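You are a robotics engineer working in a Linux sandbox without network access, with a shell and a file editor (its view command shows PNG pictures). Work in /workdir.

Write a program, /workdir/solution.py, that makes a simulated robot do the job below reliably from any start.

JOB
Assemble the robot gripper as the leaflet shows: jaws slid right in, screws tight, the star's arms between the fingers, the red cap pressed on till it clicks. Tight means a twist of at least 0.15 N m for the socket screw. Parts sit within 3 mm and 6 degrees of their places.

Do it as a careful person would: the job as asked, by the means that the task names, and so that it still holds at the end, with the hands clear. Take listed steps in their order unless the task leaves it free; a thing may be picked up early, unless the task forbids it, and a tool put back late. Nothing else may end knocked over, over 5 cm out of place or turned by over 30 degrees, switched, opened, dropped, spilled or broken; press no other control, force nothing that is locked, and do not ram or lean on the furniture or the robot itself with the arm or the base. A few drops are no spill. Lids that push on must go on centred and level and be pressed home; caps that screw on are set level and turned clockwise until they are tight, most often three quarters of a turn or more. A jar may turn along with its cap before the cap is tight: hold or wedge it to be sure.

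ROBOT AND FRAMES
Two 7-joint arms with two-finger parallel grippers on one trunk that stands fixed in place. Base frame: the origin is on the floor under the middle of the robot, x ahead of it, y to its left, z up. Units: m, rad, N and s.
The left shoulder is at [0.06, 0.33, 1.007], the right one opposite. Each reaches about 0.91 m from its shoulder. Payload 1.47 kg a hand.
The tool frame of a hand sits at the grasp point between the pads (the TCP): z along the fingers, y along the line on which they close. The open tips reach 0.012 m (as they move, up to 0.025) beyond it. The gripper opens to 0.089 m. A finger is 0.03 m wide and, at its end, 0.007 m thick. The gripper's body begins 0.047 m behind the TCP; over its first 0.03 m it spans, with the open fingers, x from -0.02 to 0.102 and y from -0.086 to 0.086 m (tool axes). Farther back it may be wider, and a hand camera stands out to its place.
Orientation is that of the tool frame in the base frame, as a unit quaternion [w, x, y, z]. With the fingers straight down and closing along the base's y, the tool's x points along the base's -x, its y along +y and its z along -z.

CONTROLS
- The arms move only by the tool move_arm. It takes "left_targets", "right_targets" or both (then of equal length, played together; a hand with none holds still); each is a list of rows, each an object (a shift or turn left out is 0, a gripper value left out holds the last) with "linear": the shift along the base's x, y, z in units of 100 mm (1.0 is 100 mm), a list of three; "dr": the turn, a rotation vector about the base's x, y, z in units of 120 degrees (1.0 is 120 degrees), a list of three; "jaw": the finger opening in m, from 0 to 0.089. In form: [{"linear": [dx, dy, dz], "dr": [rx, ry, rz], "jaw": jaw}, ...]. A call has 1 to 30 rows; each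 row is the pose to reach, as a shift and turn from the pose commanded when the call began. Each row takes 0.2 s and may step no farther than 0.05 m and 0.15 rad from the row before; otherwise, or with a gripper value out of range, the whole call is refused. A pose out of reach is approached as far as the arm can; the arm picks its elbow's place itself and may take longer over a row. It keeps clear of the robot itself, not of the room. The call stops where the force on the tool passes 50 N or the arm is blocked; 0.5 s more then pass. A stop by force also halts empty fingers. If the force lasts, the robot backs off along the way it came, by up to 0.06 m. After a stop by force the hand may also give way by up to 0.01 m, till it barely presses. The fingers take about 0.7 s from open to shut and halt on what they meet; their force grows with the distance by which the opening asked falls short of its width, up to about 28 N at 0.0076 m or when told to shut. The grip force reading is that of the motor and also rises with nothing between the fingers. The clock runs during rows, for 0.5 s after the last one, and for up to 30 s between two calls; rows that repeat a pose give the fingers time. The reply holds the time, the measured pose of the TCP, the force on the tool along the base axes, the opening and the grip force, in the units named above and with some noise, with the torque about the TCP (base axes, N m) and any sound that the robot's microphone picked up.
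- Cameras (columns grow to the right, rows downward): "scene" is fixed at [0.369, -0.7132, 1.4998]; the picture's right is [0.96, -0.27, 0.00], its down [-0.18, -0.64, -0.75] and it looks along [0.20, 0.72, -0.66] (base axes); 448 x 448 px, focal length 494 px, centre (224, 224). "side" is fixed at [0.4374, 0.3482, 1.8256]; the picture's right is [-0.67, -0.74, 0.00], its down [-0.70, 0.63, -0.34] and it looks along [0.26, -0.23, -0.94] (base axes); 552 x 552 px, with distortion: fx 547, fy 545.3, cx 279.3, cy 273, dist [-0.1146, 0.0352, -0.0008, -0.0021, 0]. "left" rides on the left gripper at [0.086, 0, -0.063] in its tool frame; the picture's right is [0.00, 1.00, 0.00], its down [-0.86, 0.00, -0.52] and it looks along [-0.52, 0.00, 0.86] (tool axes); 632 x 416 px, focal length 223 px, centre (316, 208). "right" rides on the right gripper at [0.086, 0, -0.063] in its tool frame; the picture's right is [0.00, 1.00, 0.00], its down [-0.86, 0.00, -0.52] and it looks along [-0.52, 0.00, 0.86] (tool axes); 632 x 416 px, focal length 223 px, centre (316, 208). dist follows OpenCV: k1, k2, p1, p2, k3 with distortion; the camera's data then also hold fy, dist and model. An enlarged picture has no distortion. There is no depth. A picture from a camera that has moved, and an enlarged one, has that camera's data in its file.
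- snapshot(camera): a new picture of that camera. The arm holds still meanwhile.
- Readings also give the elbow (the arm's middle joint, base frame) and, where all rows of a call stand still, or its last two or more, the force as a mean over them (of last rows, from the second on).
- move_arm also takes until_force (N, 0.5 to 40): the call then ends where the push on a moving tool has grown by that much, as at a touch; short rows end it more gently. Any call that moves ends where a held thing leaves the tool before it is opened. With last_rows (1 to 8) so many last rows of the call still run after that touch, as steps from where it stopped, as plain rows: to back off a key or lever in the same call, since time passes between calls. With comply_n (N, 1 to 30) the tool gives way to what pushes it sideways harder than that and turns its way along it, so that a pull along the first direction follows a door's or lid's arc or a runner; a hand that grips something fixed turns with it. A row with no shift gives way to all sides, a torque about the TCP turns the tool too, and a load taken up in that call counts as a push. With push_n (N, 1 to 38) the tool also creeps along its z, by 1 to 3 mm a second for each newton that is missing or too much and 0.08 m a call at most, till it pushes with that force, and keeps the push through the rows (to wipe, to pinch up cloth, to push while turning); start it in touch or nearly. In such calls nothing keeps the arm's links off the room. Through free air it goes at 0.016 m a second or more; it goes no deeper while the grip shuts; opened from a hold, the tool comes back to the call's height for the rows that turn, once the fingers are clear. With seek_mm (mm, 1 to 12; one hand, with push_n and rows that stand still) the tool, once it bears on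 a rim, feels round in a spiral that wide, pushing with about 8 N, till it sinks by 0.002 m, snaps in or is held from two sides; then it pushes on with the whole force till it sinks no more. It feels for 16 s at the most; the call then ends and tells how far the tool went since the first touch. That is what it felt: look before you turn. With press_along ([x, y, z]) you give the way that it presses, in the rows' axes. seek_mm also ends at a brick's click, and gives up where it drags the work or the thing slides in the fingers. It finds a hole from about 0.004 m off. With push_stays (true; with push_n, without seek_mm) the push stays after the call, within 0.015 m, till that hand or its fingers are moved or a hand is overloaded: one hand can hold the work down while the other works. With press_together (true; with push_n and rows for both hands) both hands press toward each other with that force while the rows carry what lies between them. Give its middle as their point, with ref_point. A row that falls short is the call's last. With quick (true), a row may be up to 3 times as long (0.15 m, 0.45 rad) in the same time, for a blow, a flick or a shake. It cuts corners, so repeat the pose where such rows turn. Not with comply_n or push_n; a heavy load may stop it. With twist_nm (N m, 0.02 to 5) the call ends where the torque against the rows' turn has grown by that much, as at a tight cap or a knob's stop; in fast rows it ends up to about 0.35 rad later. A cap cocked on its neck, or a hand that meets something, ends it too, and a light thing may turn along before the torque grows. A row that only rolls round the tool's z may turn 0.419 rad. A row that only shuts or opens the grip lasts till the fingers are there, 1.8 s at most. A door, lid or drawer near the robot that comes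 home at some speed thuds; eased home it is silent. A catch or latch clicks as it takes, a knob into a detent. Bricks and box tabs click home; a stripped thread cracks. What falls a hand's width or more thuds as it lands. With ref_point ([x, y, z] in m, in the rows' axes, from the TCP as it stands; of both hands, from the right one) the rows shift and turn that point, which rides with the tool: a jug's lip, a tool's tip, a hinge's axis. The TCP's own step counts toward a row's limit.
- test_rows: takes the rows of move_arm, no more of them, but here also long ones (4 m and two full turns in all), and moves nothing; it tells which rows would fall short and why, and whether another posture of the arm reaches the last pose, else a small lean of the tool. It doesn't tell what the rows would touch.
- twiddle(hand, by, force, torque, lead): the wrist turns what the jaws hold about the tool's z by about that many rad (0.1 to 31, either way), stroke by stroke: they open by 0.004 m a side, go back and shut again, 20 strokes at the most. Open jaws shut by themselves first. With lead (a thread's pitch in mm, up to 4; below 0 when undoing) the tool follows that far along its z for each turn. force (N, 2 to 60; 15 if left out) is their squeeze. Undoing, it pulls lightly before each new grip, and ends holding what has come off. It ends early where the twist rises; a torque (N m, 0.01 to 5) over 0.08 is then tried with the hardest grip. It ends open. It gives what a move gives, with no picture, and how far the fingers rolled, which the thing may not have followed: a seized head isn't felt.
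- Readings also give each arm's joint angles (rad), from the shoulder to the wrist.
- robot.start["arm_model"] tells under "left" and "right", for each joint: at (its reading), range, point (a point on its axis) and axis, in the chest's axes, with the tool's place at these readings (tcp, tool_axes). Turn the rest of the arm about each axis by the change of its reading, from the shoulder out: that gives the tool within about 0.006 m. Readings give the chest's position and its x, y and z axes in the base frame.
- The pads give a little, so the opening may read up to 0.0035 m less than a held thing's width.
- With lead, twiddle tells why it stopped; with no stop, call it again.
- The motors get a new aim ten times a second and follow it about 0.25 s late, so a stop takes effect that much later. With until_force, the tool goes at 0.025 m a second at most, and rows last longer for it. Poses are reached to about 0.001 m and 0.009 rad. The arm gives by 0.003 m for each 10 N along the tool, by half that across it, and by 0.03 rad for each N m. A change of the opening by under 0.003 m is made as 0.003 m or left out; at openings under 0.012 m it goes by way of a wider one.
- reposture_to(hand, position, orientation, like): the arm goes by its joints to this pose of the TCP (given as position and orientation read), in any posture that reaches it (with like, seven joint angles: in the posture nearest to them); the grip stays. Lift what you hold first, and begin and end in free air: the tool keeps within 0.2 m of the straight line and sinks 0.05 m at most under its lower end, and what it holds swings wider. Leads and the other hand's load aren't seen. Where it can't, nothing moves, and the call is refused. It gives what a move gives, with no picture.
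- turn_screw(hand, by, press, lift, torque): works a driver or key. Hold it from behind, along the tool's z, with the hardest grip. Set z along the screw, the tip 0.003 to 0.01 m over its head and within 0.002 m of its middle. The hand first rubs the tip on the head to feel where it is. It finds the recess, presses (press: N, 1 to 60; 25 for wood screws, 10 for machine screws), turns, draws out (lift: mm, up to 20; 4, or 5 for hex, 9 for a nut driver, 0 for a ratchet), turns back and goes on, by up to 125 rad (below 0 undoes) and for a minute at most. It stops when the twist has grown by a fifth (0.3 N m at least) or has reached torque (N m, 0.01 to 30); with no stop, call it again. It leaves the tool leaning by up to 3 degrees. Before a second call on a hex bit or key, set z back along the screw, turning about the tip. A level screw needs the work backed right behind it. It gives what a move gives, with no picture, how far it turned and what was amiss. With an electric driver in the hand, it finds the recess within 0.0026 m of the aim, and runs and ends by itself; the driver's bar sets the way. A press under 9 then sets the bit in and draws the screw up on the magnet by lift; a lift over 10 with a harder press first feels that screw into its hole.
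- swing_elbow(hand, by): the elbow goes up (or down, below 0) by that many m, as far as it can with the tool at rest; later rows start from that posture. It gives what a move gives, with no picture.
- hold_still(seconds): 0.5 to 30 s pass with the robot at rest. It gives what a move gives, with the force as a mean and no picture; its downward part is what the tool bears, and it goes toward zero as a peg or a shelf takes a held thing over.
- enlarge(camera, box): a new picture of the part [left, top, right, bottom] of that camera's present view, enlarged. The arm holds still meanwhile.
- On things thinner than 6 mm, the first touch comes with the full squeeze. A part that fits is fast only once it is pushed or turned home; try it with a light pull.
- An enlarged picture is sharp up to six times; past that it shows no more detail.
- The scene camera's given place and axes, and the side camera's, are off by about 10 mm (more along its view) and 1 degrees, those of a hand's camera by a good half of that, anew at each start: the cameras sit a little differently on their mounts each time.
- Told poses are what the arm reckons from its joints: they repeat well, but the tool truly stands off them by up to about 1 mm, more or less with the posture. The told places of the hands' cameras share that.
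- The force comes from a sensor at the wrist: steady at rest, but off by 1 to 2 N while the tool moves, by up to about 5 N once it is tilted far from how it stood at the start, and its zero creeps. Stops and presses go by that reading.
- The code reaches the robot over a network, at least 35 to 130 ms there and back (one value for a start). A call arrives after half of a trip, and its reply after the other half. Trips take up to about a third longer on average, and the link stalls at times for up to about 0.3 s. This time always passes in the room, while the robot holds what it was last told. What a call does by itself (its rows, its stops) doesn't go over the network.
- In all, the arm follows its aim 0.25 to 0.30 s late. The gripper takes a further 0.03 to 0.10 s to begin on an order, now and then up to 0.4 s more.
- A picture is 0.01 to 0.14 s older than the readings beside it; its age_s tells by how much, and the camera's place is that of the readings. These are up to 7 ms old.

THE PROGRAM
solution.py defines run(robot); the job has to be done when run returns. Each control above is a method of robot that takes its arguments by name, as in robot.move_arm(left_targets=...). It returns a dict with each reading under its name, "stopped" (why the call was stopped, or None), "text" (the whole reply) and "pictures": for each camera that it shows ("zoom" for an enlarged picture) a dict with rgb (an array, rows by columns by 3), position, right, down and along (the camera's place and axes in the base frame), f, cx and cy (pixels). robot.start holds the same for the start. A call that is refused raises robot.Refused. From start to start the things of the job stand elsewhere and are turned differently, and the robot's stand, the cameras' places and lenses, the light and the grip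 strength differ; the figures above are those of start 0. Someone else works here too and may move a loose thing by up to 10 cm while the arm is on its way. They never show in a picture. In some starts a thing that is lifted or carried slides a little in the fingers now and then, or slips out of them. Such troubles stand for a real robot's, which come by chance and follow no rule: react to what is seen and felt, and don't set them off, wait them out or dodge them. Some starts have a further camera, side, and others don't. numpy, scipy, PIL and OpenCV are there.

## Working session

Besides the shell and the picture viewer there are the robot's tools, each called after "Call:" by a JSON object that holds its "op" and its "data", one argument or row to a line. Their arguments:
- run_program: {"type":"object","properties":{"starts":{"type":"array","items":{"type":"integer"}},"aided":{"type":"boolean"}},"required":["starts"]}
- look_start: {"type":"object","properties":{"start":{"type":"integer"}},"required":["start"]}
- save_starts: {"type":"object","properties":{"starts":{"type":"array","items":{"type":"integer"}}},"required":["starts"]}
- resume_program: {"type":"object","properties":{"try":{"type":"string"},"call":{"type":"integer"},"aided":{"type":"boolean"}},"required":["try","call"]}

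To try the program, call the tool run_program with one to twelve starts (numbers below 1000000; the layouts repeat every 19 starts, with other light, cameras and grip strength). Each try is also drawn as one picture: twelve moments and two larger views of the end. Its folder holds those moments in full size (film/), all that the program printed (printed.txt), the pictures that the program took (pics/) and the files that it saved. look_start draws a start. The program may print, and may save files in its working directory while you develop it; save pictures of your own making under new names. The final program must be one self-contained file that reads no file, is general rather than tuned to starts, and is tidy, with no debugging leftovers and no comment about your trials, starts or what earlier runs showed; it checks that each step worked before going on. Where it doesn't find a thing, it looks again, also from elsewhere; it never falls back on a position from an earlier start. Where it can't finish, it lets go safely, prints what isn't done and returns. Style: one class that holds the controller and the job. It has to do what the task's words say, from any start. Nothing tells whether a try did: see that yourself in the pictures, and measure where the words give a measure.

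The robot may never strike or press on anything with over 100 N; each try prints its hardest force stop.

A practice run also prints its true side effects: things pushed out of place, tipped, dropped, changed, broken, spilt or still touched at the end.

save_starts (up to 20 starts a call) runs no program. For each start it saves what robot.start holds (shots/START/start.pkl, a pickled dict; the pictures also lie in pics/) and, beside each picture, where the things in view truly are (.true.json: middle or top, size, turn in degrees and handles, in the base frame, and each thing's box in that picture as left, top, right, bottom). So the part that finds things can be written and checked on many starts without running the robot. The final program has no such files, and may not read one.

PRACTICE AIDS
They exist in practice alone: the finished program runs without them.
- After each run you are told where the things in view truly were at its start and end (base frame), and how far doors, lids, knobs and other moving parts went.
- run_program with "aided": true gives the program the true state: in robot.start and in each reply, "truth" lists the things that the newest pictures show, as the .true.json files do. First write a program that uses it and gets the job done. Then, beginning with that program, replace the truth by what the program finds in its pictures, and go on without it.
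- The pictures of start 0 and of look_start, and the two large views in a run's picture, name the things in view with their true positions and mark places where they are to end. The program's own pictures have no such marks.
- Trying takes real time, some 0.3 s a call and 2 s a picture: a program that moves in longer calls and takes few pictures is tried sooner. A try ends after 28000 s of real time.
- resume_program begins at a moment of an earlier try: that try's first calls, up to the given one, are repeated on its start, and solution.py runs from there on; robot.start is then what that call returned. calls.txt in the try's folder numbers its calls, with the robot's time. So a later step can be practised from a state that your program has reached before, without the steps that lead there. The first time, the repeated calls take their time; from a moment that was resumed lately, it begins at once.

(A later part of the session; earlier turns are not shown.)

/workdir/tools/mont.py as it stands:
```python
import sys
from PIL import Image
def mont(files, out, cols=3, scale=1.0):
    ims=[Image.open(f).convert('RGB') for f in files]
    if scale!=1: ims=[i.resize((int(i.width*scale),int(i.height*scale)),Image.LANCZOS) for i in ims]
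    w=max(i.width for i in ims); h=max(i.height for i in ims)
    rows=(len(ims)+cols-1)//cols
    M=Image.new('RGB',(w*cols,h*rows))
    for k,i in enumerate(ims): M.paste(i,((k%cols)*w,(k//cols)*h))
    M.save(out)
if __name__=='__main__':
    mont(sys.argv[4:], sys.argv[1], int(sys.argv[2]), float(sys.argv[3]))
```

Call:
{"op": "run_program", "data": {
  "starts": [52,53,41,46,61,38,39,43]
}}

```text
start 52: the program ran to its end; ended at 2321 s after 1028 calls; force stops 0; side effects: none; picture: runs/038_start52/film.png
truly, at the start (base frame, m): bronze guide sleeve middle [0.541, 0.222, 0.752], turned 73.0 degrees; piston middle [0.702, 0.216, 0.796], turned 27.0 degrees; blue chip cover middle [0.815, -0.148, 0.748], turned -43.0 degrees; black base jaw middle [0.576, 0.012, 0.755], turned 35.0 degrees; dowel pin middle [0.486, 0.034, 0.751], turned 140.0 degrees; aluminium finger middle [0.614, 0.103, 0.771], turned 19.0 degrees; black base jaw middle [0.519, 0.114, 0.755], turned 148.0 degrees; dowel pin middle [0.777, -0.28, 0.751], turned 135.0 degrees; aluminium finger middle [0.678, 0.131, 0.771], turned 115.0 degrees; black base jaw middle [0.535, 0.297, 0.755], turned -101.0 degrees; dowel pin middle [0.501, -0.362, 0.751], turned 131.0 degrees; aluminium finger middle [0.775, 0.254, 0.771], turned -102.0 degrees; brass pusher star middle [0.703, -0.495, 0.747], turned -105.0 degrees; socket screw middle [0.565, -0.305, 0.758], turned -90.0 degrees; socket screw middle [0.565, -0.345, 0.758], turned -90.0 degrees; socket screw middle [0.565, -0.385, 0.758], turned -90.0 degrees
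truly, at the end (base frame, m): bronze guide sleeve middle [0.66, -0.1, 0.792], turned 25.0 degrees; piston middle [0.66, -0.099, 0.835], turned 62.0 degrees; blue chip cover middle [0.66, -0.099, 0.832], turned -7.0 degrees; black base jaw middle [0.699, -0.1, 0.821], turned 0.0 degrees; dowel pin middle [0.633, -0.145, 0.836], turned 117.0 degrees; aluminium finger middle [0.704, -0.1, 0.868], turned -2.0 degrees; black base jaw middle [0.641, -0.133, 0.821], turned -120.0 degrees; dowel pin middle [0.633, -0.054, 0.836], turned 172.0 degrees; aluminium finger middle [0.638, -0.061, 0.868], turned 120.0 degrees; black base jaw middle [0.64, -0.067, 0.821], turned 119.0 degrees; dowel pin middle [0.713, -0.1, 0.836], turned -86.0 degrees; aluminium finger middle [0.638, -0.138, 0.868], turned -122.0 degrees; brass pusher star middle [0.648, -0.099, 0.875], turned -90.0 degrees; socket screw middle [0.643, -0.071, 0.844], turned -66.0 degrees; socket screw middle [0.694, -0.1, 0.844], turned -53.0 degrees; socket screw middle [0.643, -0.129, 0.844], turned 52.0 degrees
Setback: the finger slipped out of the fingers
Setback: the screw slipped out of the fingers
The gripper is assembled.

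start 53: the program ran to its end; ended at 2063 s after 937 calls; force stops 0; side effects: none; picture: runs/038_start53/film.png
truly, at the start (base frame, m): bronze guide sleeve middle [0.777, -0.035, 0.752], turned -178.0 degrees; piston middle [0.736, 0.084, 0.796], turned -53.0 degrees; blue chip cover middle [0.69, -0.158, 0.748], turned -86.0 degrees; black base jaw middle [0.448, 0.056, 0.755], turned 34.0 degrees; dowel pin middle [0.619, 0.066, 0.763], turned 79.0 degrees; aluminium finger middle [0.683, 0.149, 0.771], turned 18.0 degrees; black base jaw middle [0.492, 0.15, 0.755], turned -163.0 degrees; dowel pin middle [0.641, -0.184, 0.751], turned 132.0 degrees; aluminium finger middle [0.701, 0.209, 0.771], turned 127.0 degrees; black base jaw middle [0.458, 0.269, 0.755], turned -108.0 degrees; dowel pin middle [0.599, -0.439, 0.751], turned 7.0 degrees; aluminium finger middle [0.531, 0.377, 0.771], turned -127.0 degrees; brass pusher star middle [0.592, -0.343, 0.747], turned -95.0 degrees; socket screw middle [0.515, -0.205, 0.758], turned -90.0 degrees; socket screw middle [0.515, -0.245, 0.758], turned -90.0 degrees; socket screw middle [0.515, -0.285, 0.758], turned -90.0 degrees
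truly, at the end (base frame, m): bronze guide sleeve middle [0.61, 0.0, 0.792], turned -43.0 degrees; piston middle [0.611, 0.001, 0.835], turned -73.0 degrees; blue chip cover middle [0.611, 0.001, 0.832], turned -43.0 degrees; black base jaw middle [0.591, 0.034, 0.821], turned 120.0 degrees; dowel pin middle [0.664, -0.001, 0.836], turned 67.0 degrees; aluminium finger middle [0.655, -0.001, 0.868], turned -2.0 degrees; black base jaw middle [0.591, -0.033, 0.821], turned -122.0 degrees; dowel pin middle [0.584, -0.045, 0.836], turned 149.0 degrees; aluminium finger middle [0.588, 0.038, 0.868], turned 120.0 degrees; black base jaw middle [0.649, 0.0, 0.821], turned -1.0 degrees; dowel pin middle [0.584, 0.046, 0.836], turned 67.0 degrees; aluminium finger middle [0.589, -0.038, 0.868], turned -124.0 degrees; brass pusher star middle [0.598, 0.001, 0.875], turned -90.0 degrees; socket screw middle [0.644, 0.0, 0.844], turned 46.0 degrees; socket screw middle [0.594, -0.028, 0.844], turned 46.0 degrees; socket screw middle [0.593, 0.029, 0.844], turned -63.0 degrees
Setback: the jaw slipped out of the fingers
Setback: the finger slipped out of the fingers
The gripper is assembled.

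start 41: the program ran to its end; ended at 1905 s after 848 calls; force stops 0; side effects: none; picture: runs/038_start41/film.png
truly, at the start (base frame, m): bronze guide sleeve middle [0.394, 0.439, 0.752], turned -46.0 degrees; piston middle [0.675, 0.042, 0.796], turned 99.0 degrees; blue chip cover middle [0.356, 0.081, 0.748], turned 110.0 degrees; black base jaw middle [0.369, 0.156, 0.755], turned -156.0 degrees; dowel pin middle [0.389, -0.339, 0.745], turned 2.0 degrees; aluminium finger middle [0.618, 0.148, 0.771], turned -164.0 degrees; black base jaw middle [0.395, 0.223, 0.755], turned 118.0 degrees; dowel pin middle [0.529, -0.265, 0.751], turned -93.0 degrees; aluminium finger middle [0.593, 0.256, 0.771], turned 141.0 degrees; black base jaw middle [0.37, 0.306, 0.755], turned -119.0 degrees; dowel pin middle [0.375, 0.02, 0.751], turned -103.0 degrees; aluminium finger middle [0.484, 0.336, 0.771], turned -132.0 degrees; brass pusher star middle [0.49, -0.358, 0.747], turned -94.0 degrees; socket screw middle [0.415, -0.205, 0.758], turned -90.0 degrees; socket screw middle [0.415, -0.245, 0.758], turned -90.0 degrees; socket screw middle [0.415, -0.285, 0.758], turned -90.0 degrees
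truly, at the end (base frame, m): bronze guide sleeve middle [0.51, 0.0, 0.792], turned -5.0 degrees; piston middle [0.51, 0.0, 0.835], turned 93.0 degrees; blue chip cover middle [0.511, 0.0, 0.832], turned 67.0 degrees; black base jaw middle [0.549, 0.0, 0.821], turned -1.0 degrees; dowel pin middle [0.484, -0.046, 0.836], turned -40.0 degrees; aluminium finger middle [0.489, -0.039, 0.868], turned -122.0 degrees; black base jaw middle [0.491, 0.033, 0.821], turned 120.0 degrees; dowel pin middle [0.563, -0.001, 0.836], turned -84.0 degrees; aluminium finger middle [0.489, 0.038, 0.868], turned 120.0 degrees; black base jaw middle [0.491, -0.034, 0.821], turned -121.0 degrees; dowel pin middle [0.484, 0.045, 0.836], turned -83.0 degrees; aluminium finger middle [0.554, -0.001, 0.868], turned 1.0 degrees; brass pusher star middle [0.498, 0.0, 0.875], turned -90.0 degrees; socket screw middle [0.544, 0.0, 0.844], turned 63.0 degrees; socket screw middle [0.493, 0.029, 0.844], turned -80.0 degrees; socket screw middle [0.493, -0.029, 0.844], turned 45.0 degrees
Setback: the cover is not where it was
The gripper is assembled.

start 46: the program ran to its end; ended at 2310 s after 1010 calls; force stops 0; side effects: none; picture: runs/038_start46/film.png
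truly, at the start (base frame, m): bronze guide sleeve middle [0.687, 0.053, 0.752], turned 21.0 degrees; piston middle [0.725, 0.188, 0.796], turned -73.0 degrees; blue chip cover middle [0.685, -0.076, 0.748], turned -169.0 degrees; black base jaw middle [0.506, 0.116, 0.755], turned -15.0 degrees; dowel pin middle [0.381, 0.083, 0.751], turned 159.0 degrees; aluminium finger middle [0.569, 0.179, 0.771], turned -32.0 degrees; black base jaw middle [0.466, 0.22, 0.755], turned 115.0 degrees; dowel pin middle [0.431, -0.146, 0.751], turned 88.0 degrees; aluminium finger middle [0.552, 0.245, 0.771], turned 91.0 degrees; black base jaw middle [0.445, 0.344, 0.755], turned -150.0 degrees; dowel pin middle [0.61, -0.363, 0.751], turned 59.0 degrees; aluminium finger middle [0.568, 0.38, 0.771], turned 43.0 degrees; brass pusher star middle [0.526, -0.392, 0.747], turned -77.0 degrees; socket screw middle [0.465, -0.205, 0.758], turned -90.0 degrees; socket screw middle [0.465, -0.245, 0.758], turned -90.0 degrees; socket screw middle [0.47, -0.307, 0.756], turned -120.0 degrees
truly, at the end (base frame, m): bronze guide sleeve middle [0.56, 0.0, 0.792], turned 4.0 degrees; piston middle [0.56, 0.0, 0.835], turned -94.0 degrees; blue chip cover middle [0.561, 0.0, 0.832], turned -73.0 degrees; black base jaw middle [0.541, -0.033, 0.821], turned -121.0 degrees; dowel pin middle [0.533, -0.046, 0.836], turned 133.0 degrees; aluminium finger middle [0.605, -0.001, 0.868], turned 1.0 degrees; black base jaw middle [0.599, 0.0, 0.821], turned 1.0 degrees; dowel pin middle [0.533, 0.046, 0.836], turned 27.0 degrees; aluminium finger middle [0.538, 0.038, 0.868], turned 122.0 degrees; black base jaw middle [0.54, 0.033, 0.821], turned 120.0 degrees; dowel pin middle [0.614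, 0.0, 0.836], turned 77.0 degrees; aluminium finger middle [0.538, -0.038, 0.868], turned -122.0 degrees; brass pusher star middle [0.548, 0.0, 0.875], turned -90.0 degrees; socket screw middle [0.594, 0.0, 0.844], turned 48.0 degrees; socket screw middle [0.543, -0.029, 0.844], turned -52.0 degrees; socket screw middle [0.543, 0.029, 0.844], turned -12.0 degrees
Setback: the jaw is not where it was
Setback: the dowel slipped out of the fingers
Setback: the screw is not where it was
Setback: no screw is in sight and within reach
The gripper is assembled.

start 61: the program ran to its end; ended at 4044 s after 2139 calls; force stops 0; side effects: none; picture: runs/038_start61/film.png
truly, at the start (base frame, m): bronze guide sleeve middle [0.757, 0.412, 0.752], turned -26.0 degrees; piston middle [0.831, 0.175, 0.796], turned -164.0 degrees; blue chip cover middle [0.565, 0.072, 0.748], turned 90.0 degrees; black base jaw middle [0.615, 0.221, 0.755], turned -30.0 degrees; dowel pin middle [0.736, -0.34, 0.751], turned -102.0 degrees; aluminium finger middle [0.73, 0.183, 0.771], turned 121.0 degrees; black base jaw middle [0.552, 0.295, 0.755], turned 107.0 degrees; dowel pin middle [0.739, -0.171, 0.751], turned -67.0 degrees; aluminium finger middle [0.773, 0.312, 0.771], turned -162.0 degrees; black base jaw middle [0.57, 0.415, 0.755], turned -126.0 degrees; dowel pin middle [0.492, 0.089, 0.751], turned 72.0 degrees; aluminium finger middle [0.718, 0.301, 0.771], turned -105.0 degrees; brass pusher star middle [0.714, -0.322, 0.747], turned -56.0 degrees; socket screw middle [0.615, -0.155, 0.758], turned -90.0 degrees; socket screw middle [0.615, -0.195, 0.758], turned -90.0 degrees; socket screw middle [0.615, -0.235, 0.758], turned -90.0 degrees
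truly, at the end (base frame, m): bronze guide sleeve middle [0.71, 0.05, 0.792], turned -64.0 degrees; piston middle [0.711, 0.05, 0.835], turned 139.0 degrees; blue chip cover middle [0.711, 0.05, 0.832], turned 161.0 degrees; black base jaw middle [0.691, 0.017, 0.821], turned -120.0 degrees; dowel pin middle [0.765, 0.05, 0.836], turned -31.0 degrees; aluminium finger middle [0.689, 0.013, 0.868], turned -118.0 degrees; black base jaw middle [0.75, 0.05, 0.821], turned 0.0 degrees; dowel pin middle [0.684, 0.005, 0.836], turned -62.0 degrees; aluminium finger middle [0.688, 0.088, 0.868], turned 120.0 degrees; black base jaw middle [0.691, 0.084, 0.821], turned 119.0 degrees; dowel pin middle [0.684, 0.096, 0.836], turned 79.0 degrees; aluminium finger middle [0.756, 0.05, 0.868], turned -3.0 degrees; brass pusher star middle [0.718, 0.04, 0.875], turned 30.0 degrees; socket screw middle [0.745, 0.05, 0.844], turned 42.0 degrees; socket screw middle [0.694, 0.022, 0.844], turned -38.0 degrees; socket screw middle [0.693, 0.079, 0.844], turned 107.0 degrees
Setback: the screw does not get tight
The gripper is assembled.

start 38: the program ran to its end; ended at 3394 s after 1597 calls; force stops 0; side effects: none; picture: runs/038_start38/film.png
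truly, at the start (base frame, m): bronze guide sleeve middle [0.858, 0.381, 0.752], turned 159.0 degrees; piston middle [0.586, 0.166, 0.796], turned 48.0 degrees; blue chip cover middle [0.808, 0.148, 0.748], turned -140.0 degrees; black base jaw middle [0.505, 0.173, 0.755], turned -1.0 degrees; dowel pin middle [0.686, -0.154, 0.751], turned 35.0 degrees; aluminium finger middle [0.678, 0.248, 0.771], turned -7.0 degrees; black base jaw middle [0.485, 0.232, 0.755], turned 133.0 degrees; dowel pin middle [0.443, -0.107, 0.751], turned 35.0 degrees; aluminium finger middle [0.739, 0.216, 0.771], turned 106.0 degrees; black base jaw middle [0.527, 0.331, 0.755], turned -100.0 degrees; dowel pin middle [0.496, -0.056, 0.751], turned 56.0 degrees; aluminium finger middle [0.631, 0.308, 0.771], turned -158.0 degrees; brass pusher star middle [0.657, -0.287, 0.747], turned 142.0 degrees; socket screw middle [0.565, -0.155, 0.758], turned -90.0 degrees; socket screw middle [0.565, -0.195, 0.758], turned -90.0 degrees; socket screw middle [0.565, -0.235, 0.758], turned -90.0 degrees
truly, at the end (base frame, m): bronze guide sleeve middle [0.66, 0.05, 0.792], turned -132.0 degrees; piston middle [0.661, 0.049, 0.835], turned 41.0 degrees; blue chip cover middle [0.66, 0.05, 0.832], turned 135.0 degrees; black base jaw middle [0.641, 0.016, 0.821], turned -120.0 degrees; dowel pin middle [0.714, 0.05, 0.836], turned 124.0 degrees; aluminium finger middle [0.638, 0.012, 0.868], turned -120.0 degrees; black base jaw middle [0.699, 0.05, 0.821], turned 0.0 degrees; dowel pin middle [0.633, 0.004, 0.836], turned 71.0 degrees; aluminium finger middle [0.704, 0.05, 0.868], turned 1.0 degrees; black base jaw middle [0.64, 0.084, 0.821], turned 119.0 degrees; dowel pin middle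 [0.633, 0.096, 0.836], turned 85.0 degrees; aluminium finger middle [0.638, 0.088, 0.868], turned 118.0 degrees; brass pusher star middle [0.667, 0.039, 0.875], turned 30.0 degrees; socket screw middle [0.694, 0.05, 0.844], turned 41.0 degrees; socket screw middle [0.643, 0.02, 0.844], turned 47.0 degrees; socket screw middle [0.643, 0.08, 0.844], turned 40.0 degrees
Setback: the sleeve slipped out of the fingers
Setback: the jaw slipped out of the fingers
Setback: the jaw slipped out of the fingers
Setback: the screw is not where it was
Setback: the star slipped out of the fingers
The gripper is assembled.

start 39: the program ran to its end; ended at 1781 s after 851 calls; force stops 0; side effects: none; picture: runs/038_start39/film.png
truly, at the start (base frame, m): bronze guide sleeve middle [0.79, 0.152, 0.752], turned 42.0 degrees; piston middle [0.703, 0.369, 0.796], turned -75.0 degrees; blue chip cover middle [0.511, -0.112, 0.748], turned -59.0 degrees; black base jaw middle [0.489, 0.099, 0.755], turned -37.0 degrees; dowel pin middle [0.658, 0.035, 0.751], turned 79.0 degrees; aluminium finger middle [0.532, 0.03, 0.771], turned 8.0 degrees; black base jaw middle [0.489, 0.223, 0.755], turned 88.0 degrees; dowel pin middle [0.665, -0.154, 0.751], turned 120.0 degrees; aluminium finger middle [0.62, 0.135, 0.771], turned 106.0 degrees; black base jaw middle [0.55, 0.347, 0.755], turned -133.0 degrees; dowel pin middle [0.752, -0.228, 0.751], turned -33.0 degrees; aluminium finger middle [0.721, 0.259, 0.771], turned -113.0 degrees; brass pusher star middle [0.657, -0.405, 0.747], turned -94.0 degrees; socket screw middle [0.565, -0.255, 0.758], turned -90.0 degrees; socket screw middle [0.565, -0.295, 0.758], turned -90.0 degrees; socket screw middle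 [0.565, -0.335, 0.758], turned -90.0 degrees
truly, at the end (base frame, m): bronze guide sleeve middle [0.66, -0.05, 0.792], turned -20.0 degrees; piston middle [0.661, -0.05, 0.835], turned -138.0 degrees; blue chip cover middle [0.661, -0.05, 0.832], turned -111.0 degrees; black base jaw middle [0.641, -0.083, 0.821], turned -120.0 degrees; dowel pin middle [0.714, -0.051, 0.836], turned 20.0 degrees; aluminium finger middle [0.638, -0.012, 0.868], turned 120.0 degrees; black base jaw middle [0.7, -0.05, 0.821], turned -1.0 degrees; dowel pin middle [0.634, -0.096, 0.836], turned -170.0 degrees; aluminium finger middle [0.705, -0.051, 0.868], turned 0.0 degrees; black base jaw middle [0.641, -0.017, 0.821], turned 120.0 degrees; dowel pin middle [0.633, -0.004, 0.836], turned 5.0 degrees; aluminium finger middle [0.639, -0.088, 0.868], turned -121.0 degrees; brass pusher star middle [0.649, -0.05, 0.875], turned -90.0 degrees; socket screw middle [0.643, -0.022, 0.844], turned -80.0 degrees; socket screw middle [0.695, -0.05, 0.844], turned -4.0 degrees; socket screw middle [0.643, -0.079, 0.844], turned 52.0 degrees
The gripper is assembled.

start 43: the program ran to its end; ended at 2169 s after 949 calls; force stops 0; side effects: none; picture: runs/038_start43/film.png
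truly, at the start (base frame, m): bronze guide sleeve middle [0.589, 0.022, 0.752], turned -10.0 degrees; piston middle [0.562, 0.166, 0.796], turned 78.0 degrees; blue chip cover middle [0.555, -0.188, 0.748], turned 154.0 degrees; black base jaw middle [0.375, 0.152, 0.755], turned 133.0 degrees; dowel pin middle [0.42, -0.339, 0.751], turned 56.0 degrees; aluminium finger middle [0.467, 0.194, 0.771], turned 23.0 degrees; black base jaw middle [0.315, 0.273, 0.755], turned 41.0 degrees; dowel pin middle [0.536, -0.376, 0.751], turned -71.0 degrees; aluminium finger middle [0.514, 0.25, 0.771], turned 99.0 degrees; black base jaw middle [0.31, 0.344, 0.755], turned -139.0 degrees; dowel pin middle [0.368, -0.134, 0.751], turned -117.0 degrees; aluminium finger middle [0.483, 0.309, 0.771], turned -95.0 degrees; brass pusher star middle [0.416, -0.382, 0.747], turned -68.0 degrees; socket screw middle [0.365, -0.205, 0.758], turned -90.0 degrees; socket screw middle [0.365, -0.245, 0.758], turned -90.0 degrees; socket screw middle [0.365, -0.285, 0.758], turned -90.0 degrees
truly, at the end (base frame, m): bronze guide sleeve middle [0.46, -0.001, 0.792], turned -2.0 degrees; piston middle [0.46, 0.0, 0.835], turned 56.0 degrees; blue chip cover middle [0.46, -0.001, 0.832], turned 4.0 degrees; black base jaw middle [0.441, 0.033, 0.821], turned 119.0 degrees; dowel pin middle [0.513, 0.0, 0.836], turned 107.0 degrees; aluminium finger middle [0.504, 0.0, 0.868], turned -1.0 degrees; black base jaw middle [0.499, 0.0, 0.821], turned -1.0 degrees; dowel pin middle [0.433, -0.046, 0.836], turned 118.0 degrees; aluminium finger middle [0.439, 0.038, 0.868], turned 119.0 degrees; black base jaw middle [0.441, -0.033, 0.821], turned -122.0 degrees; dowel pin middle [0.434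, 0.045, 0.836], turned -96.0 degrees; aluminium finger middle [0.438, -0.038, 0.868], turned -122.0 degrees; brass pusher star middle [0.467, -0.011, 0.875], turned 30.0 degrees; socket screw middle [0.443, 0.029, 0.844], turned -116.0 degrees; socket screw middle [0.494, 0.0, 0.844], turned -22.0 degrees; socket screw middle [0.443, -0.029, 0.844], turned 100.0 degrees
Setback: the dowel slipped out of the fingers
Setback: the cap slipped out of the fingers
The gripper is assembled.
```

```bash
cd /workdir && f=""; g=""; for s in 52 53 41 46 61 38 39 43; do f="$f $(ls runs/038_start$s/pics/*_zoom.png | sort -t/ -k4 -n | tail -2 | head -1)"; g="$g $(ls runs/038_start$s/film/11_*.png | head -1)"; done; python3 tools/mont.py v/m.png 4 0.7 $f; python3 tools/mont.py v/m2.png 4 1 $g; ls runs/038_start52/film; cmp solution.py /tmp/final_038.py && echo same
```

```text
00_0s.png
01_62s.png
02_113s.png
03_220s.png
04_347s.png
05_558s.png
06_784s.png
07_1036s.png
08_1289s.png
09_1589s.png
10_1959s.png
11_2321s.png
same
```

View /workdir/v/m.png

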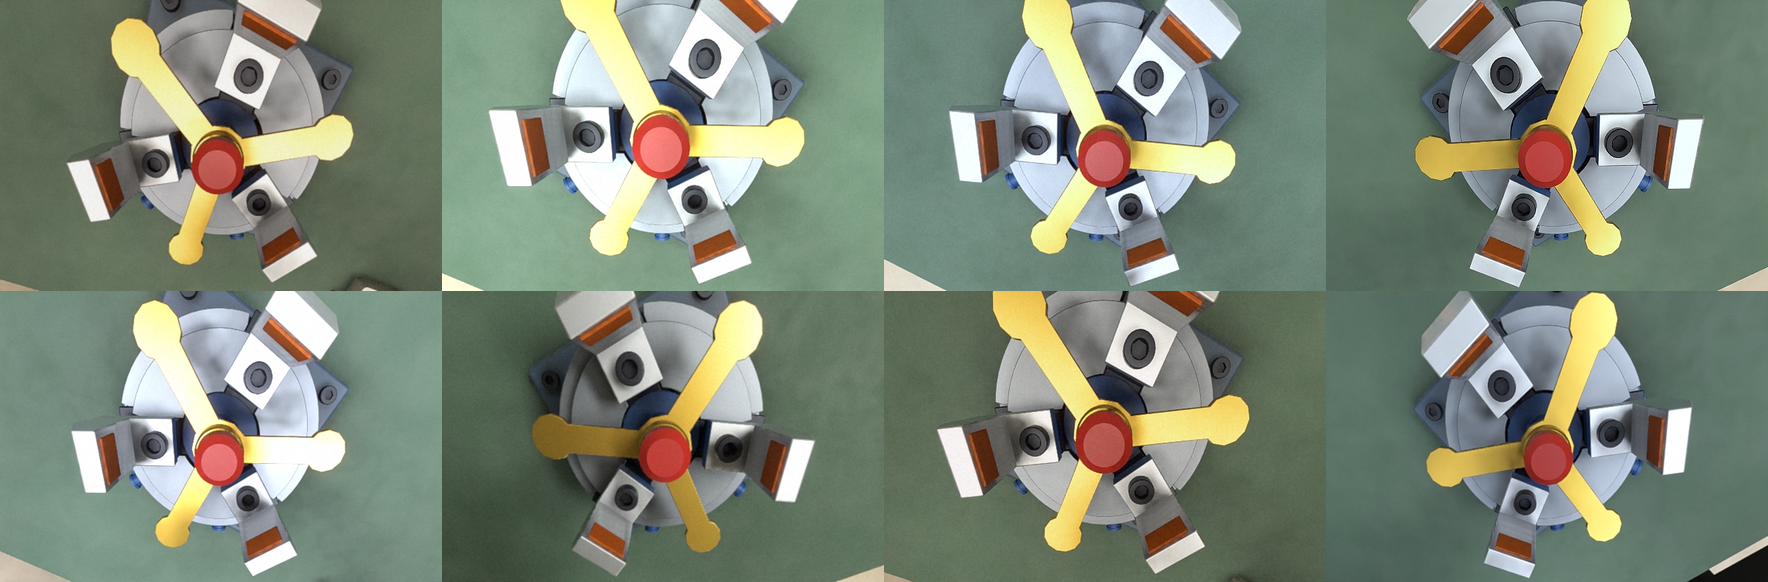

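View /workdir/v/m2.png

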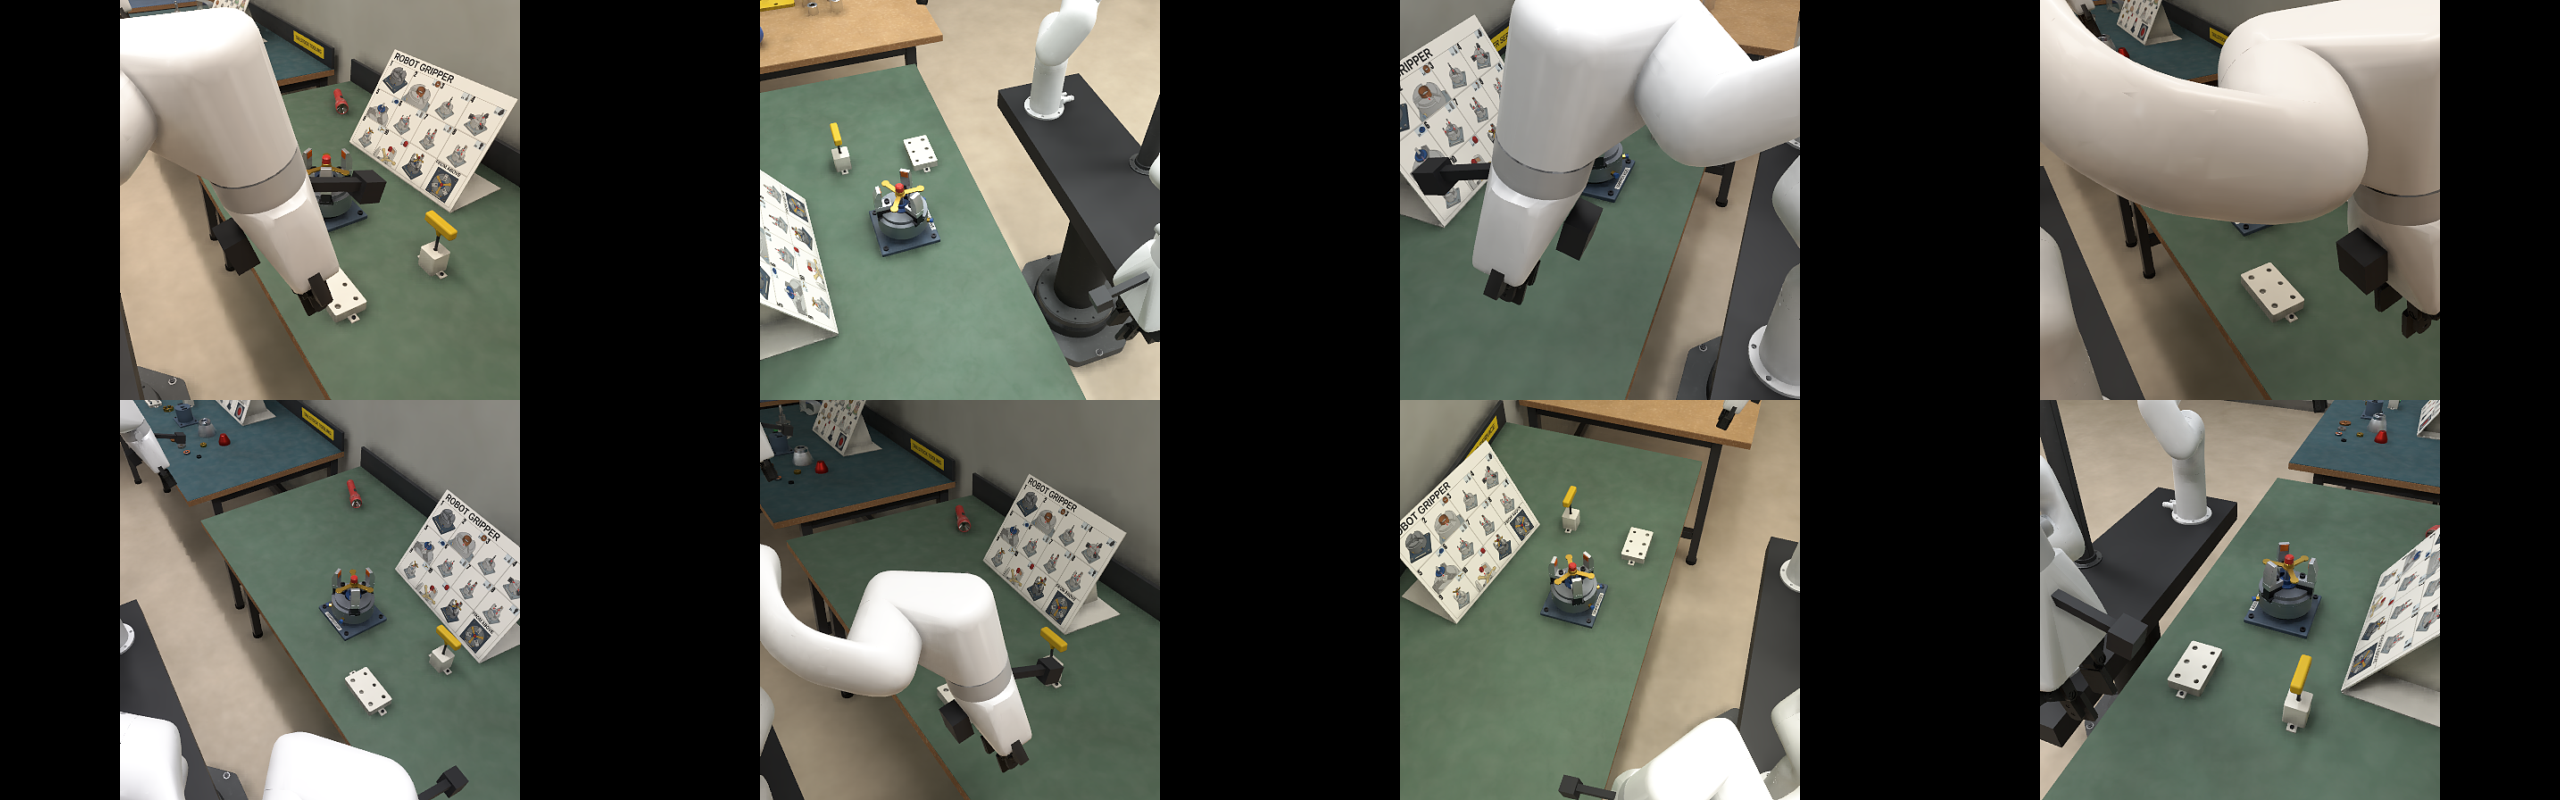

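```bash
cd /workdir && grep -n "does not get tight" -B75 -A25 solution.py | sed -n 1,170p; head -5 runs/038_start61/calls.txt
```

```text
1999-        return self.play(arm, [nudged(aim, shift * share, UP * angle * share, (aim @ arm.grip)[:3, 3])
2000-                               for share in np.arange(1, count + 1) / count], **options)
2001-
2002-    def engage(self, arm, screw):
2003-        """Lowers the key's tip to the socket's floor, rubbing it round if it stands on the rim.
2004-        Tells whether it is in."""
2005-        head = carry(screw.place, UP * SCREW_HEAD)
2006-        depth, rim = -3 * MM, 0
2007-        for radius in (0, 0.6 * MM, 1.2 * MM):
2008-            spots = [head + (x, y, -depth - 1 * MM) for x, y in arc(radius, 0, 400, count=11 if radius else 1)]
2009-            poses = [nudged(self.shifted_to(arm, spot), turn=UP * 0.14 * np.sin(k * np.pi / 2), pivot=spot)
2010-                     for k, spot in enumerate(spots)]
2011-            poses += [self.shifted_to(arm, head - UP * each) for each in np.arange(depth + MM, SOCKET + 7 * MM, MM)]
2012-            self.play(arm, poses, until_force=7 if radius else 4)
2013-            depth = head[2] - (arm.tool @ arm.grip)[2, 3]
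2014-            rim = min(rim, depth)
2015-            if depth > rim + 0.6 * SOCKET:
2016-                return depth < 1.6 * SOCKET
2017-        return False
2018-
2019-    def stroke(self, arm, screw):
2020-        """Sets the key into a screw and turns it as far as the arm can, or till the screw is tight; meanwhile it
2021-        keeps the jaw from creeping out of its slot. Tells whether the key went in."""
2022-        first, last = self.sweep(arm, arm.grip, screw)
2023-
2024-        def over(height):
2025-            yaw = first - (first - heading(screw.place[:3, 0])) % HEX
2026-            return pose(carry(screw.place, UP * (SCREW_HEAD + height)), UP * yaw) @ inv(arm.grip)
2027-
2028-        def yaw_at(tool):
2029-            return (first + last) / 2 + wrap(heading((tool @ arm.grip)[:3, 0]) - (first + last) / 2)
2030-
2031-        for _ in range(2):
2032-            self.turn_key(arm, yaw_at(over(0)) - yaw_at(self.aim(arm)))
2033-            self.arrive(arm, pose(over(0)[:3, 0] * (-0.006, -0.006, 0)) @ over(KEY_HOVER))
2034-            self.sight_socket(arm, screw)
2035-            if abs(yaw_at(over(0)) - yaw_at(arm.tool)) < HEX / 2:
2036-                break
2037-        self.arrive(arm, over(KEY_HOVER), over(0.003), step=0.012)
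2038-        engaged = self.engage(arm, screw)
2039-        if engaged:
2040-            screw.place[2, 3] += ((arm.tool @ arm.grip - screw.place)[2, 3] + SOCKET - SCREW_HEAD) / 2
2041-            start = yaw_at(self.aim(arm))
2042-            inward = (self.body.place - screw.place)[:3, 3] * (1, 1, 0)
2043-            inward *= np.clip(norm(inward) - SCREW_CIRCLE, 0, 1.2 * MM) / norm(inward)
2044-            sink = SCREW_LEAD * (start - last) - 0.5 * MM
2045-            stopped = self.turn_key(arm, last - start, inward - UP * sink, twist_nm=0.2)
2046-            turned = start - yaw_at(arm.tool) - BACKLASH
2047-            screw.place = nudged(screw.place, inward / 2 - UP * SCREW_LEAD * turned, -UP * turned)
2048-            twist = 0
2049-            for _ in range(5 if stopped else 0):
2050-                self.turn_key(arm, -3 * DEG)
2051-                twist = arm.torque[2]
2052-                if twist > TIGHT:
2053-                    break
2054-            screw.tight = twist > TIGHT
2055-            self.turn_key(arm, BACKLASH + 0.15 * twist)
2056-        self.go(arm, raised(self.aim(arm), 0.008), step=0.002)
2057-        self.go(arm, self.shifted_to(arm, carry(screw.place, UP * (SCREW_HEAD + KEY_HOVER))), step=0.015)
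2058-        return engaged
2059-
2060-    def tighten(self, arm, screw, grip):
2061-        """Drives a screw home stroke by stroke. Breaks off once the key has slid far from the given grip,
2062-        or so far that the arm can't give it a sixth of a turn."""
2063-        middle = np.mean(self.sweep(arm, arm.grip, screw))
2064-        self.travel(arm, pose(carry(screw.place, UP * (SCREW_HEAD + KEY_HOVER)), UP * middle) @ inv(arm.grip))
2065-        self.take_bearings(arm)
2066-        misses = 0
2067-        for _ in range(60):
2068-            slid = separation(arm.grip @ KEY_HANDLE, grip @ KEY_HANDLE) > 0.02
2069-            if screw.tight or slid or np.ptp(self.sweep(arm, arm.grip, screw)) < HEX + 5 * DEG:
2070-                return
2071-            misses = 0 if self.stroke(arm, screw) else misses + 1
2072-            if misses > 4:
2073-                raise RuntimeError("the key does not go into the screw")
2074:        raise RuntimeError("the screw does not get tight")
2075-
2076-    def tighten_screws(self):
2077-        """Takes the key from its holder, tightens the screws and puts it back."""
2078-        key = self.each("key")[0]
2079-        plan = self.plan_key(key)
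2080-        self.inspect(plan.arm, key, lean_and_yaw(plan.start @ plan.grasp.tool)[1])
2081-        plan = self.plan_key(key)
2082-        arm, seat = plan.arm, key.seat
2083-        self.take(key, plan)
2084-        key.seat, key.fitted, grip = None, False, arm.grip
2085-        self.lift(arm, seat.depth + 0.005)
2086-        for screw in self.each("screw"):
2087-            if not screw.tight:
2088-                self.tighten(arm, screw, grip)
2089-            if not screw.tight:
2090-                break
2091-        self.put(arm, seat)
2092-        self.review()
2093-
2094-    # ------------------------------------------------------------ the leaflet's steps
2095-
2096-    def seats(self, kind):
2097-        """The seats for this kind of part that are still empty."""
2098-        host, offsets, depth, _ = SEATS.get(kind, (None, [], 0, 0))
2099-        taken = [thing.seat for thing in self.each(kind) if thing.seat]
1 4.2 s reposture_to
2 5.4 s move_arm
3 9.8 s reposture_to
4 11.3 s move_arm
5 14.4 s move_arm
```

```bash
cd /workdir && python3 tools/mont.py v/m.png 1 0.8 runs/038_start41/film.png runs/038_start46/film.png; awk 'NR>=850 && NR<=1000' runs/038_start61/calls.txt | cut -c1-140 | head -60
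```

```text
850 1635.4 s move_arm
851 1636.6 s move_arm
852 1636.7 s enlarge
853 1636.8 s enlarge
854 1640.7 s move_arm
855 1643.9 s move_arm
856 1645.4 s move_arm
857 1646.2 s move_arm
858 1647.8 s move_arm
859 1649.1 s move_arm
860 1651.3 s move_arm
861 1652.5 s move_arm
862 1652.6 s enlarge
863 1652.7 s enlarge
864 1656.0 s move_arm
865 1657.3 s move_arm
866 1657.3 s enlarge
867 1657.4 s enlarge
868 1661.4 s move_arm
869 1664.5 s move_arm
870 1666.0 s move_arm
871 1666.8 s move_arm
872 1668.4 s move_arm
873 1669.8 s move_arm
874 1672.2 s move_arm
875 1673.5 s move_arm
876 1673.5 s enlarge
877 1673.6 s enlarge
878 1677.2 s move_arm
879 1678.5 s move_arm
880 1678.5 s enlarge
881 1678.6 s enlarge
882 1682.7 s move_arm
883 1685.7 s move_arm
884 1687.0 s move_arm
885 1687.8 s move_arm
886 1689.4 s move_arm
887 1690.8 s move_arm
888 1693.8 s move_arm
889 1695.9 s move_arm
890 1695.9 s enlarge
891 1696.0 s enlarge
892 1700.0 s move_arm
893 1701.2 s move_arm
894 1701.3 s enlarge
895 1701.3 s enlarge
896 1705.4 s move_arm
897 1708.5 s move_arm
898 1709.8 s move_arm
899 1710.7 s move_arm
900 1712.3 s move_arm
901 1713.7 s move_arm
902 1715.9 s move_arm
903 1717.1 s move_arm
904 1717.2 s enlarge
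905 1717.3 s enlarge
906 1720.7 s move_arm
907 1721.9 s move_arm
908 1722.0 s enlarge
909 1722.1 s enlarge
```

View /workdir/v/m.png

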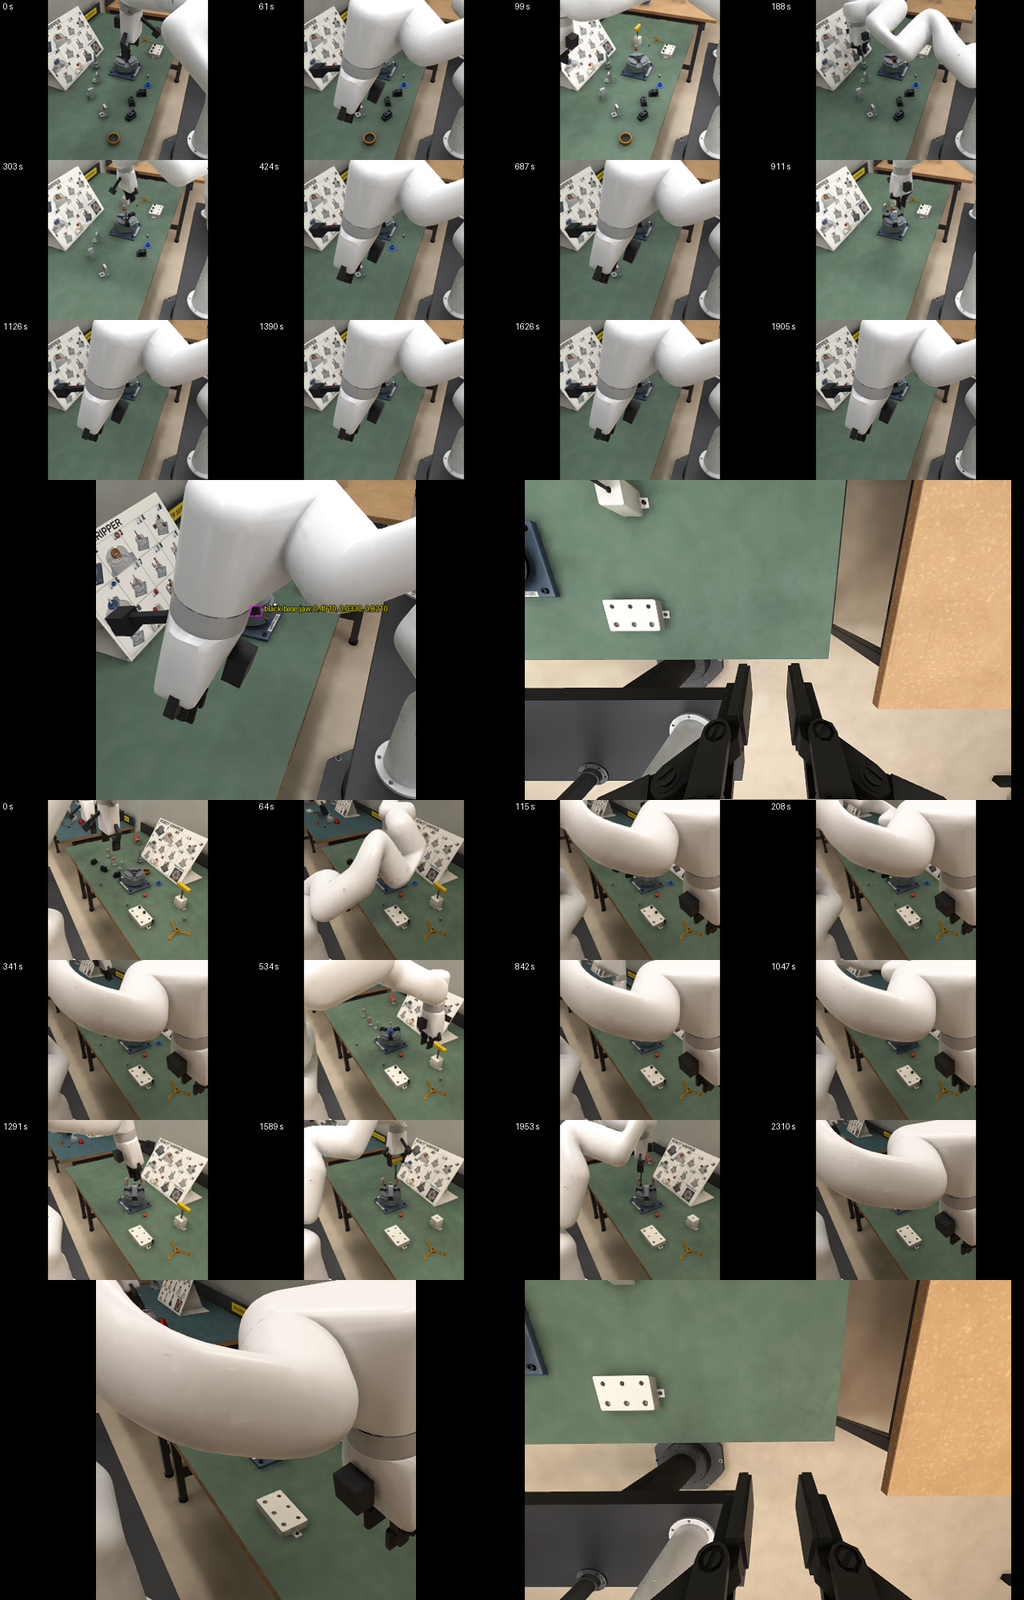

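```bash
cd /workdir && sed -n 1925,2001p solution.py; grep -n "^HEX\|^BACKLASH\|^TIGHT\|^SCREW_\|^KEY_\|^SOCKET" solution.py; ls runs/038_start61/pics | grep zoom.png | sed 's/_.*//' | sort -n | awk '{printf "%s ", $1}' | cut -c1-3500
```

```text
            if seat.host is not self.body:
                self.locate([view], seat.host)
            aside = aside[0] * (UP if seat.kind == "jaw" else arm.tool[:3, 0]) + aside[1] * arm.tool[:3, 1]
            self.arrive(arm, place_at(depth + 0.004) @ inv(arm.grip), until_force=10)
            self.play(arm, [self.shifted_to(arm, place_at(short)[:3, 3] + aside * short / depth) for short in steps],
                      until_force=7)
            if not is_in() and seat.kind != "key":
                with contextlib.suppress(RuntimeError):
                    self.measure_grip(arm)
            if is_in():
                return
            self.arrive(arm, self.shifted_to(arm, place_at(depth + 0.008)[:3, 3]), step=0.006)
        raise self.failure(arm, arm.tool, f"the {seat.kind} does not go in")

    # ------------------------------------------------------------ the key

    def sweep(self, arm, grip, screw):
        """The key's yaws from which and to which an arm can turn it clockwise over a screw."""
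        over = carry(screw.place, UP * (SCREW_HEAD + 0.01))
        yaws = heading(over - arm.shoulder) - heading(inv(grip)[:3, 0]) + np.arange(126, -127, -2) * DEG
        tools = np.array([pose(over, UP * yaw) for yaw in yaws]) @ inv(grip)
        runs = ndimage.label(np.isfinite(self.strain(arm, tools)))[0]
        return yaws[runs == np.bincount(runs)[1:].argmax() + 1][[0, -1]] if runs.any() else yaws[[0, 0]]

    def plan_key(self, key):
        """Holds the handle by its ends, leaning no more than it takes to reach the screws with long strokes."""
        best = Record(cost=np.inf)
        for arm, start, pitch in itertools.product(self.arms.values(), alike(key.shape, key.place), range(0, 37, 2)):
            tool = mm(z=108, rz=90) @ FINGERS_DOWN @ mm(ry=pitch) @ pose(UP * (0.019 - tip_reach(0.076)))
            grasp = Record(tool=tool, width=0.076, depth=0.038)
            sixths = np.array([(np.ptp(self.sweep(arm, inv(tool), screw)) - 10 * DEG) // HEX
                               for screw in self.each("screw") if not screw.tight])
            if sixths.min() > 0:
                cost = (6 * (1 / sixths).sum() + 0.02 * pitch
                        + self.exact_crowding(grasp, (None, start), self.scene(key), 6 * MM)[0]
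                        + self.strain(arm, np.array([start, raised(start, 0.065)]) @ tool).max())
                if cost < best.cost:
                    best = Record(cost=cost, arm=arm, grasp=grasp, gap=6 * MM, start=start,
                                  likeness=inv(start) @ key.place)
        if np.isinf(best.cost):
            raise RuntimeError("there is no way to reach the screws with the key")
        return best

    def measure_key(self, arm, view):
        """Measures how the key sits in the fingers: its swing by the tip in a close view, its slide by the handle."""
        key = arm.tool @ arm.grip
        wide = self.look_at(arm, arm.held.shape, key)
        for slides, swings in ((range(-4, 15, 2), range(-15, 16)), ([0], range(-2, 3))):
            key = best_of(fit_place([wide], arm.held.shape, raised(key, -slide * MM), (0.4, 2, 2, 0, 0, 1),
                                    (1, 0.5, 0.25), axes=key) for slide in slides)[0]
            starts = [key @ KEY_HANDLE @ mm(rx=angle) @ inv(KEY_HANDLE) for angle in swings]
            key, match = best_of(fit_place([view], self.models["tip"], start, (0, 0, 0, 0.7, 0.7, 0),
                                           (1, 0.5, 0.25, 0.12), axes=start @ KEY_HANDLE) for start in starts)
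        if match < 0.38:
            raise RuntimeError("the key sits askew in the fingers")
        arm.grip = inv(arm.tool) @ key

    def sight_socket(self, arm, screw):
        """Measures the key's tip and, in the same picture, the place and turn of the screw's socket."""
        view = self.look(arm, np.r_[carry(arm.tool @ arm.grip, square(0.018, 0.018)),
                                    carry(raised(screw.place, 0.024), square(0.01, 0.01))])
        self.measure_key(arm, view)
        others = self.scene(screw)
        head, match = fit_place([view], screw.shape, screw.place, (2, 2, 0, 0, 0, 0), (1.5, 0.7, 0.3, 0.15), others)
        if match < 0.3:
            raise RuntimeError("the screw is not where it was")
        fits = [fit_place([view], self.models["socket"], start, (0, 0, 0.3, 0, 0, 15), (0.3, 0.15, 0.1),
                          others + [(screw.shape, head)]) for start in spun(head, 4, period=HEX)]
        screw.place = best_of(fits)[0]
        screw.place[:3, 3] = head[:3, 3]

    def turn_key(self, arm, angle, shift=0 * UP, **options):
        """Turns the key about the upright through its tip. Gives why it stopped, or None."""
        aim, count = self.aim(arm), int(abs(angle) / 0.14) + 1
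        return self.play(arm, [nudged(aim, shift * share, UP * angle * share, (aim @ arm.grip)[:3, 3])
                               for share in np.arange(1, count + 1) / count], **options)

1137:SCREW_CIRCLE = 33.5 * MM
1138:SCREW_HEAD = 27.8 * MM
1139:SCREW_LEAD = 1.25 * MM / (2 * np.pi)
1140:SOCKET = 3.8 * MM
1141:KEY_HANDLE = mm(z=114)
1142:KEY_HOVER = 40 * MM
1143:BACKLASH = 7 * DEG
1144:TIGHT = 0.3
1146:HEX = 60 * DEG
008 011 013 014 017 019 027 029 030 033 035 039 041 044 046 049 051 055 058 060 063 065 067 071 073 077 085 086 092 094 097 100 109 110 116 119 121 124 132 133 139 141 143 147 155 156 161 165 167 170 178 179 185 187 189 193 200 201 208 211 213 216 224 225 230 234 236 239 246 247 253 255 257 260 269 270 275 279 281 284 291 292 298 300 302 305 313 314 319 322 324 327 335 341 343 346 354 355 360 364 366 370 377 378 383 387 389 392 399 400 405 409 411 414 421 422 431 433 436 443 444 449 453 455 457 460 462 465 472 476 477 486 487 496 497 507 508 517 518 527 528 537 538 548 549 558 559 568 569 579 580 589 590 599 600 609 610 620 621 630 631 640 641 644 645 655 656 659 660 669 670 673 674 683 684 687 688 698 699 702 703 712 713 716 717 726 727 730 731 741 742 751 752 755 756 765 766 769 770 779 780 783 784 794 795 798 799 808 809 812 813 822 823 826 827 836 837 841 842 851 852 855 856 865 866 869 870 879 880 883 884 893 894 898 899 908 909 912 913 922 923 926 927 936 937 940 941 950 951 955 956 965 966 969 970 979 980 983 984 993 994 997 998 1007 1008 1011 1012 1022 1023 1032 1033 1042 1043 1052 1053 1063 1064 1074 1075 1084 1085 1094 1095 1104 1105 1114 1115 1124 1125 1135 1136 1145 1146 1156 1157 1166 1167 1176 1177 1187 1188 1199 1200 1201 1207 1209 1211 1213 1215 1217 1219 1221 1223 1227 1229 1231 1233 1235 1237 1241 1243 1246 1253 1254 1255 1260 1262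 1264 1267 1274 1277 1278 1288 1289 1299 1300 1311 1312 1322 1323 1332 1333 1343 1344 1354 1355 1365 1366 1376 1377 1386 1387 1397 1398 1408 1409 1418 1419 1428 1429 1439 1440 1451 1452 1462 1463 1473 1474 1485 1486 1496 1497 1507 1508 1519 1520 1530 1531 1545 1548 1549 1560 1561 1571 1572 1582 1583 1594 1595 1605 1606 1616 1617 1627 1628 1637 1638 1648 1649 1659 1660 1670 1671 1682 1683 1692 1693 1703 1704 1714 1715 1725 1726 1736 1737 1747 1748 1758 1759 1770 1771 1781 1782 1792 1793 1803 1804 1805 1810 1812 1814 1816 1818 1820 1823 1831 1834 1835 1846 1847 1859 1860 1870 1871 1881 1882 1892 1893 1907 1910 1911 1920 1921 1924 1925 1935 1936 1939 1940 1952 1953 1963 1964 1967 1968 1978 1979 1989 1990 2000 2001 2010 2011 2021 2022 2032 2033 2045 2046 2056 2057 2067 2068 2078 2079 2089 2090 2099 2100 2110 2111 2125 2126 2127 2132 2134 2136 2139 2142 2144 2147 2155 2156 2161 2163 2165 2168 2175 2176 2192 2195 2210 2212 2214 
```

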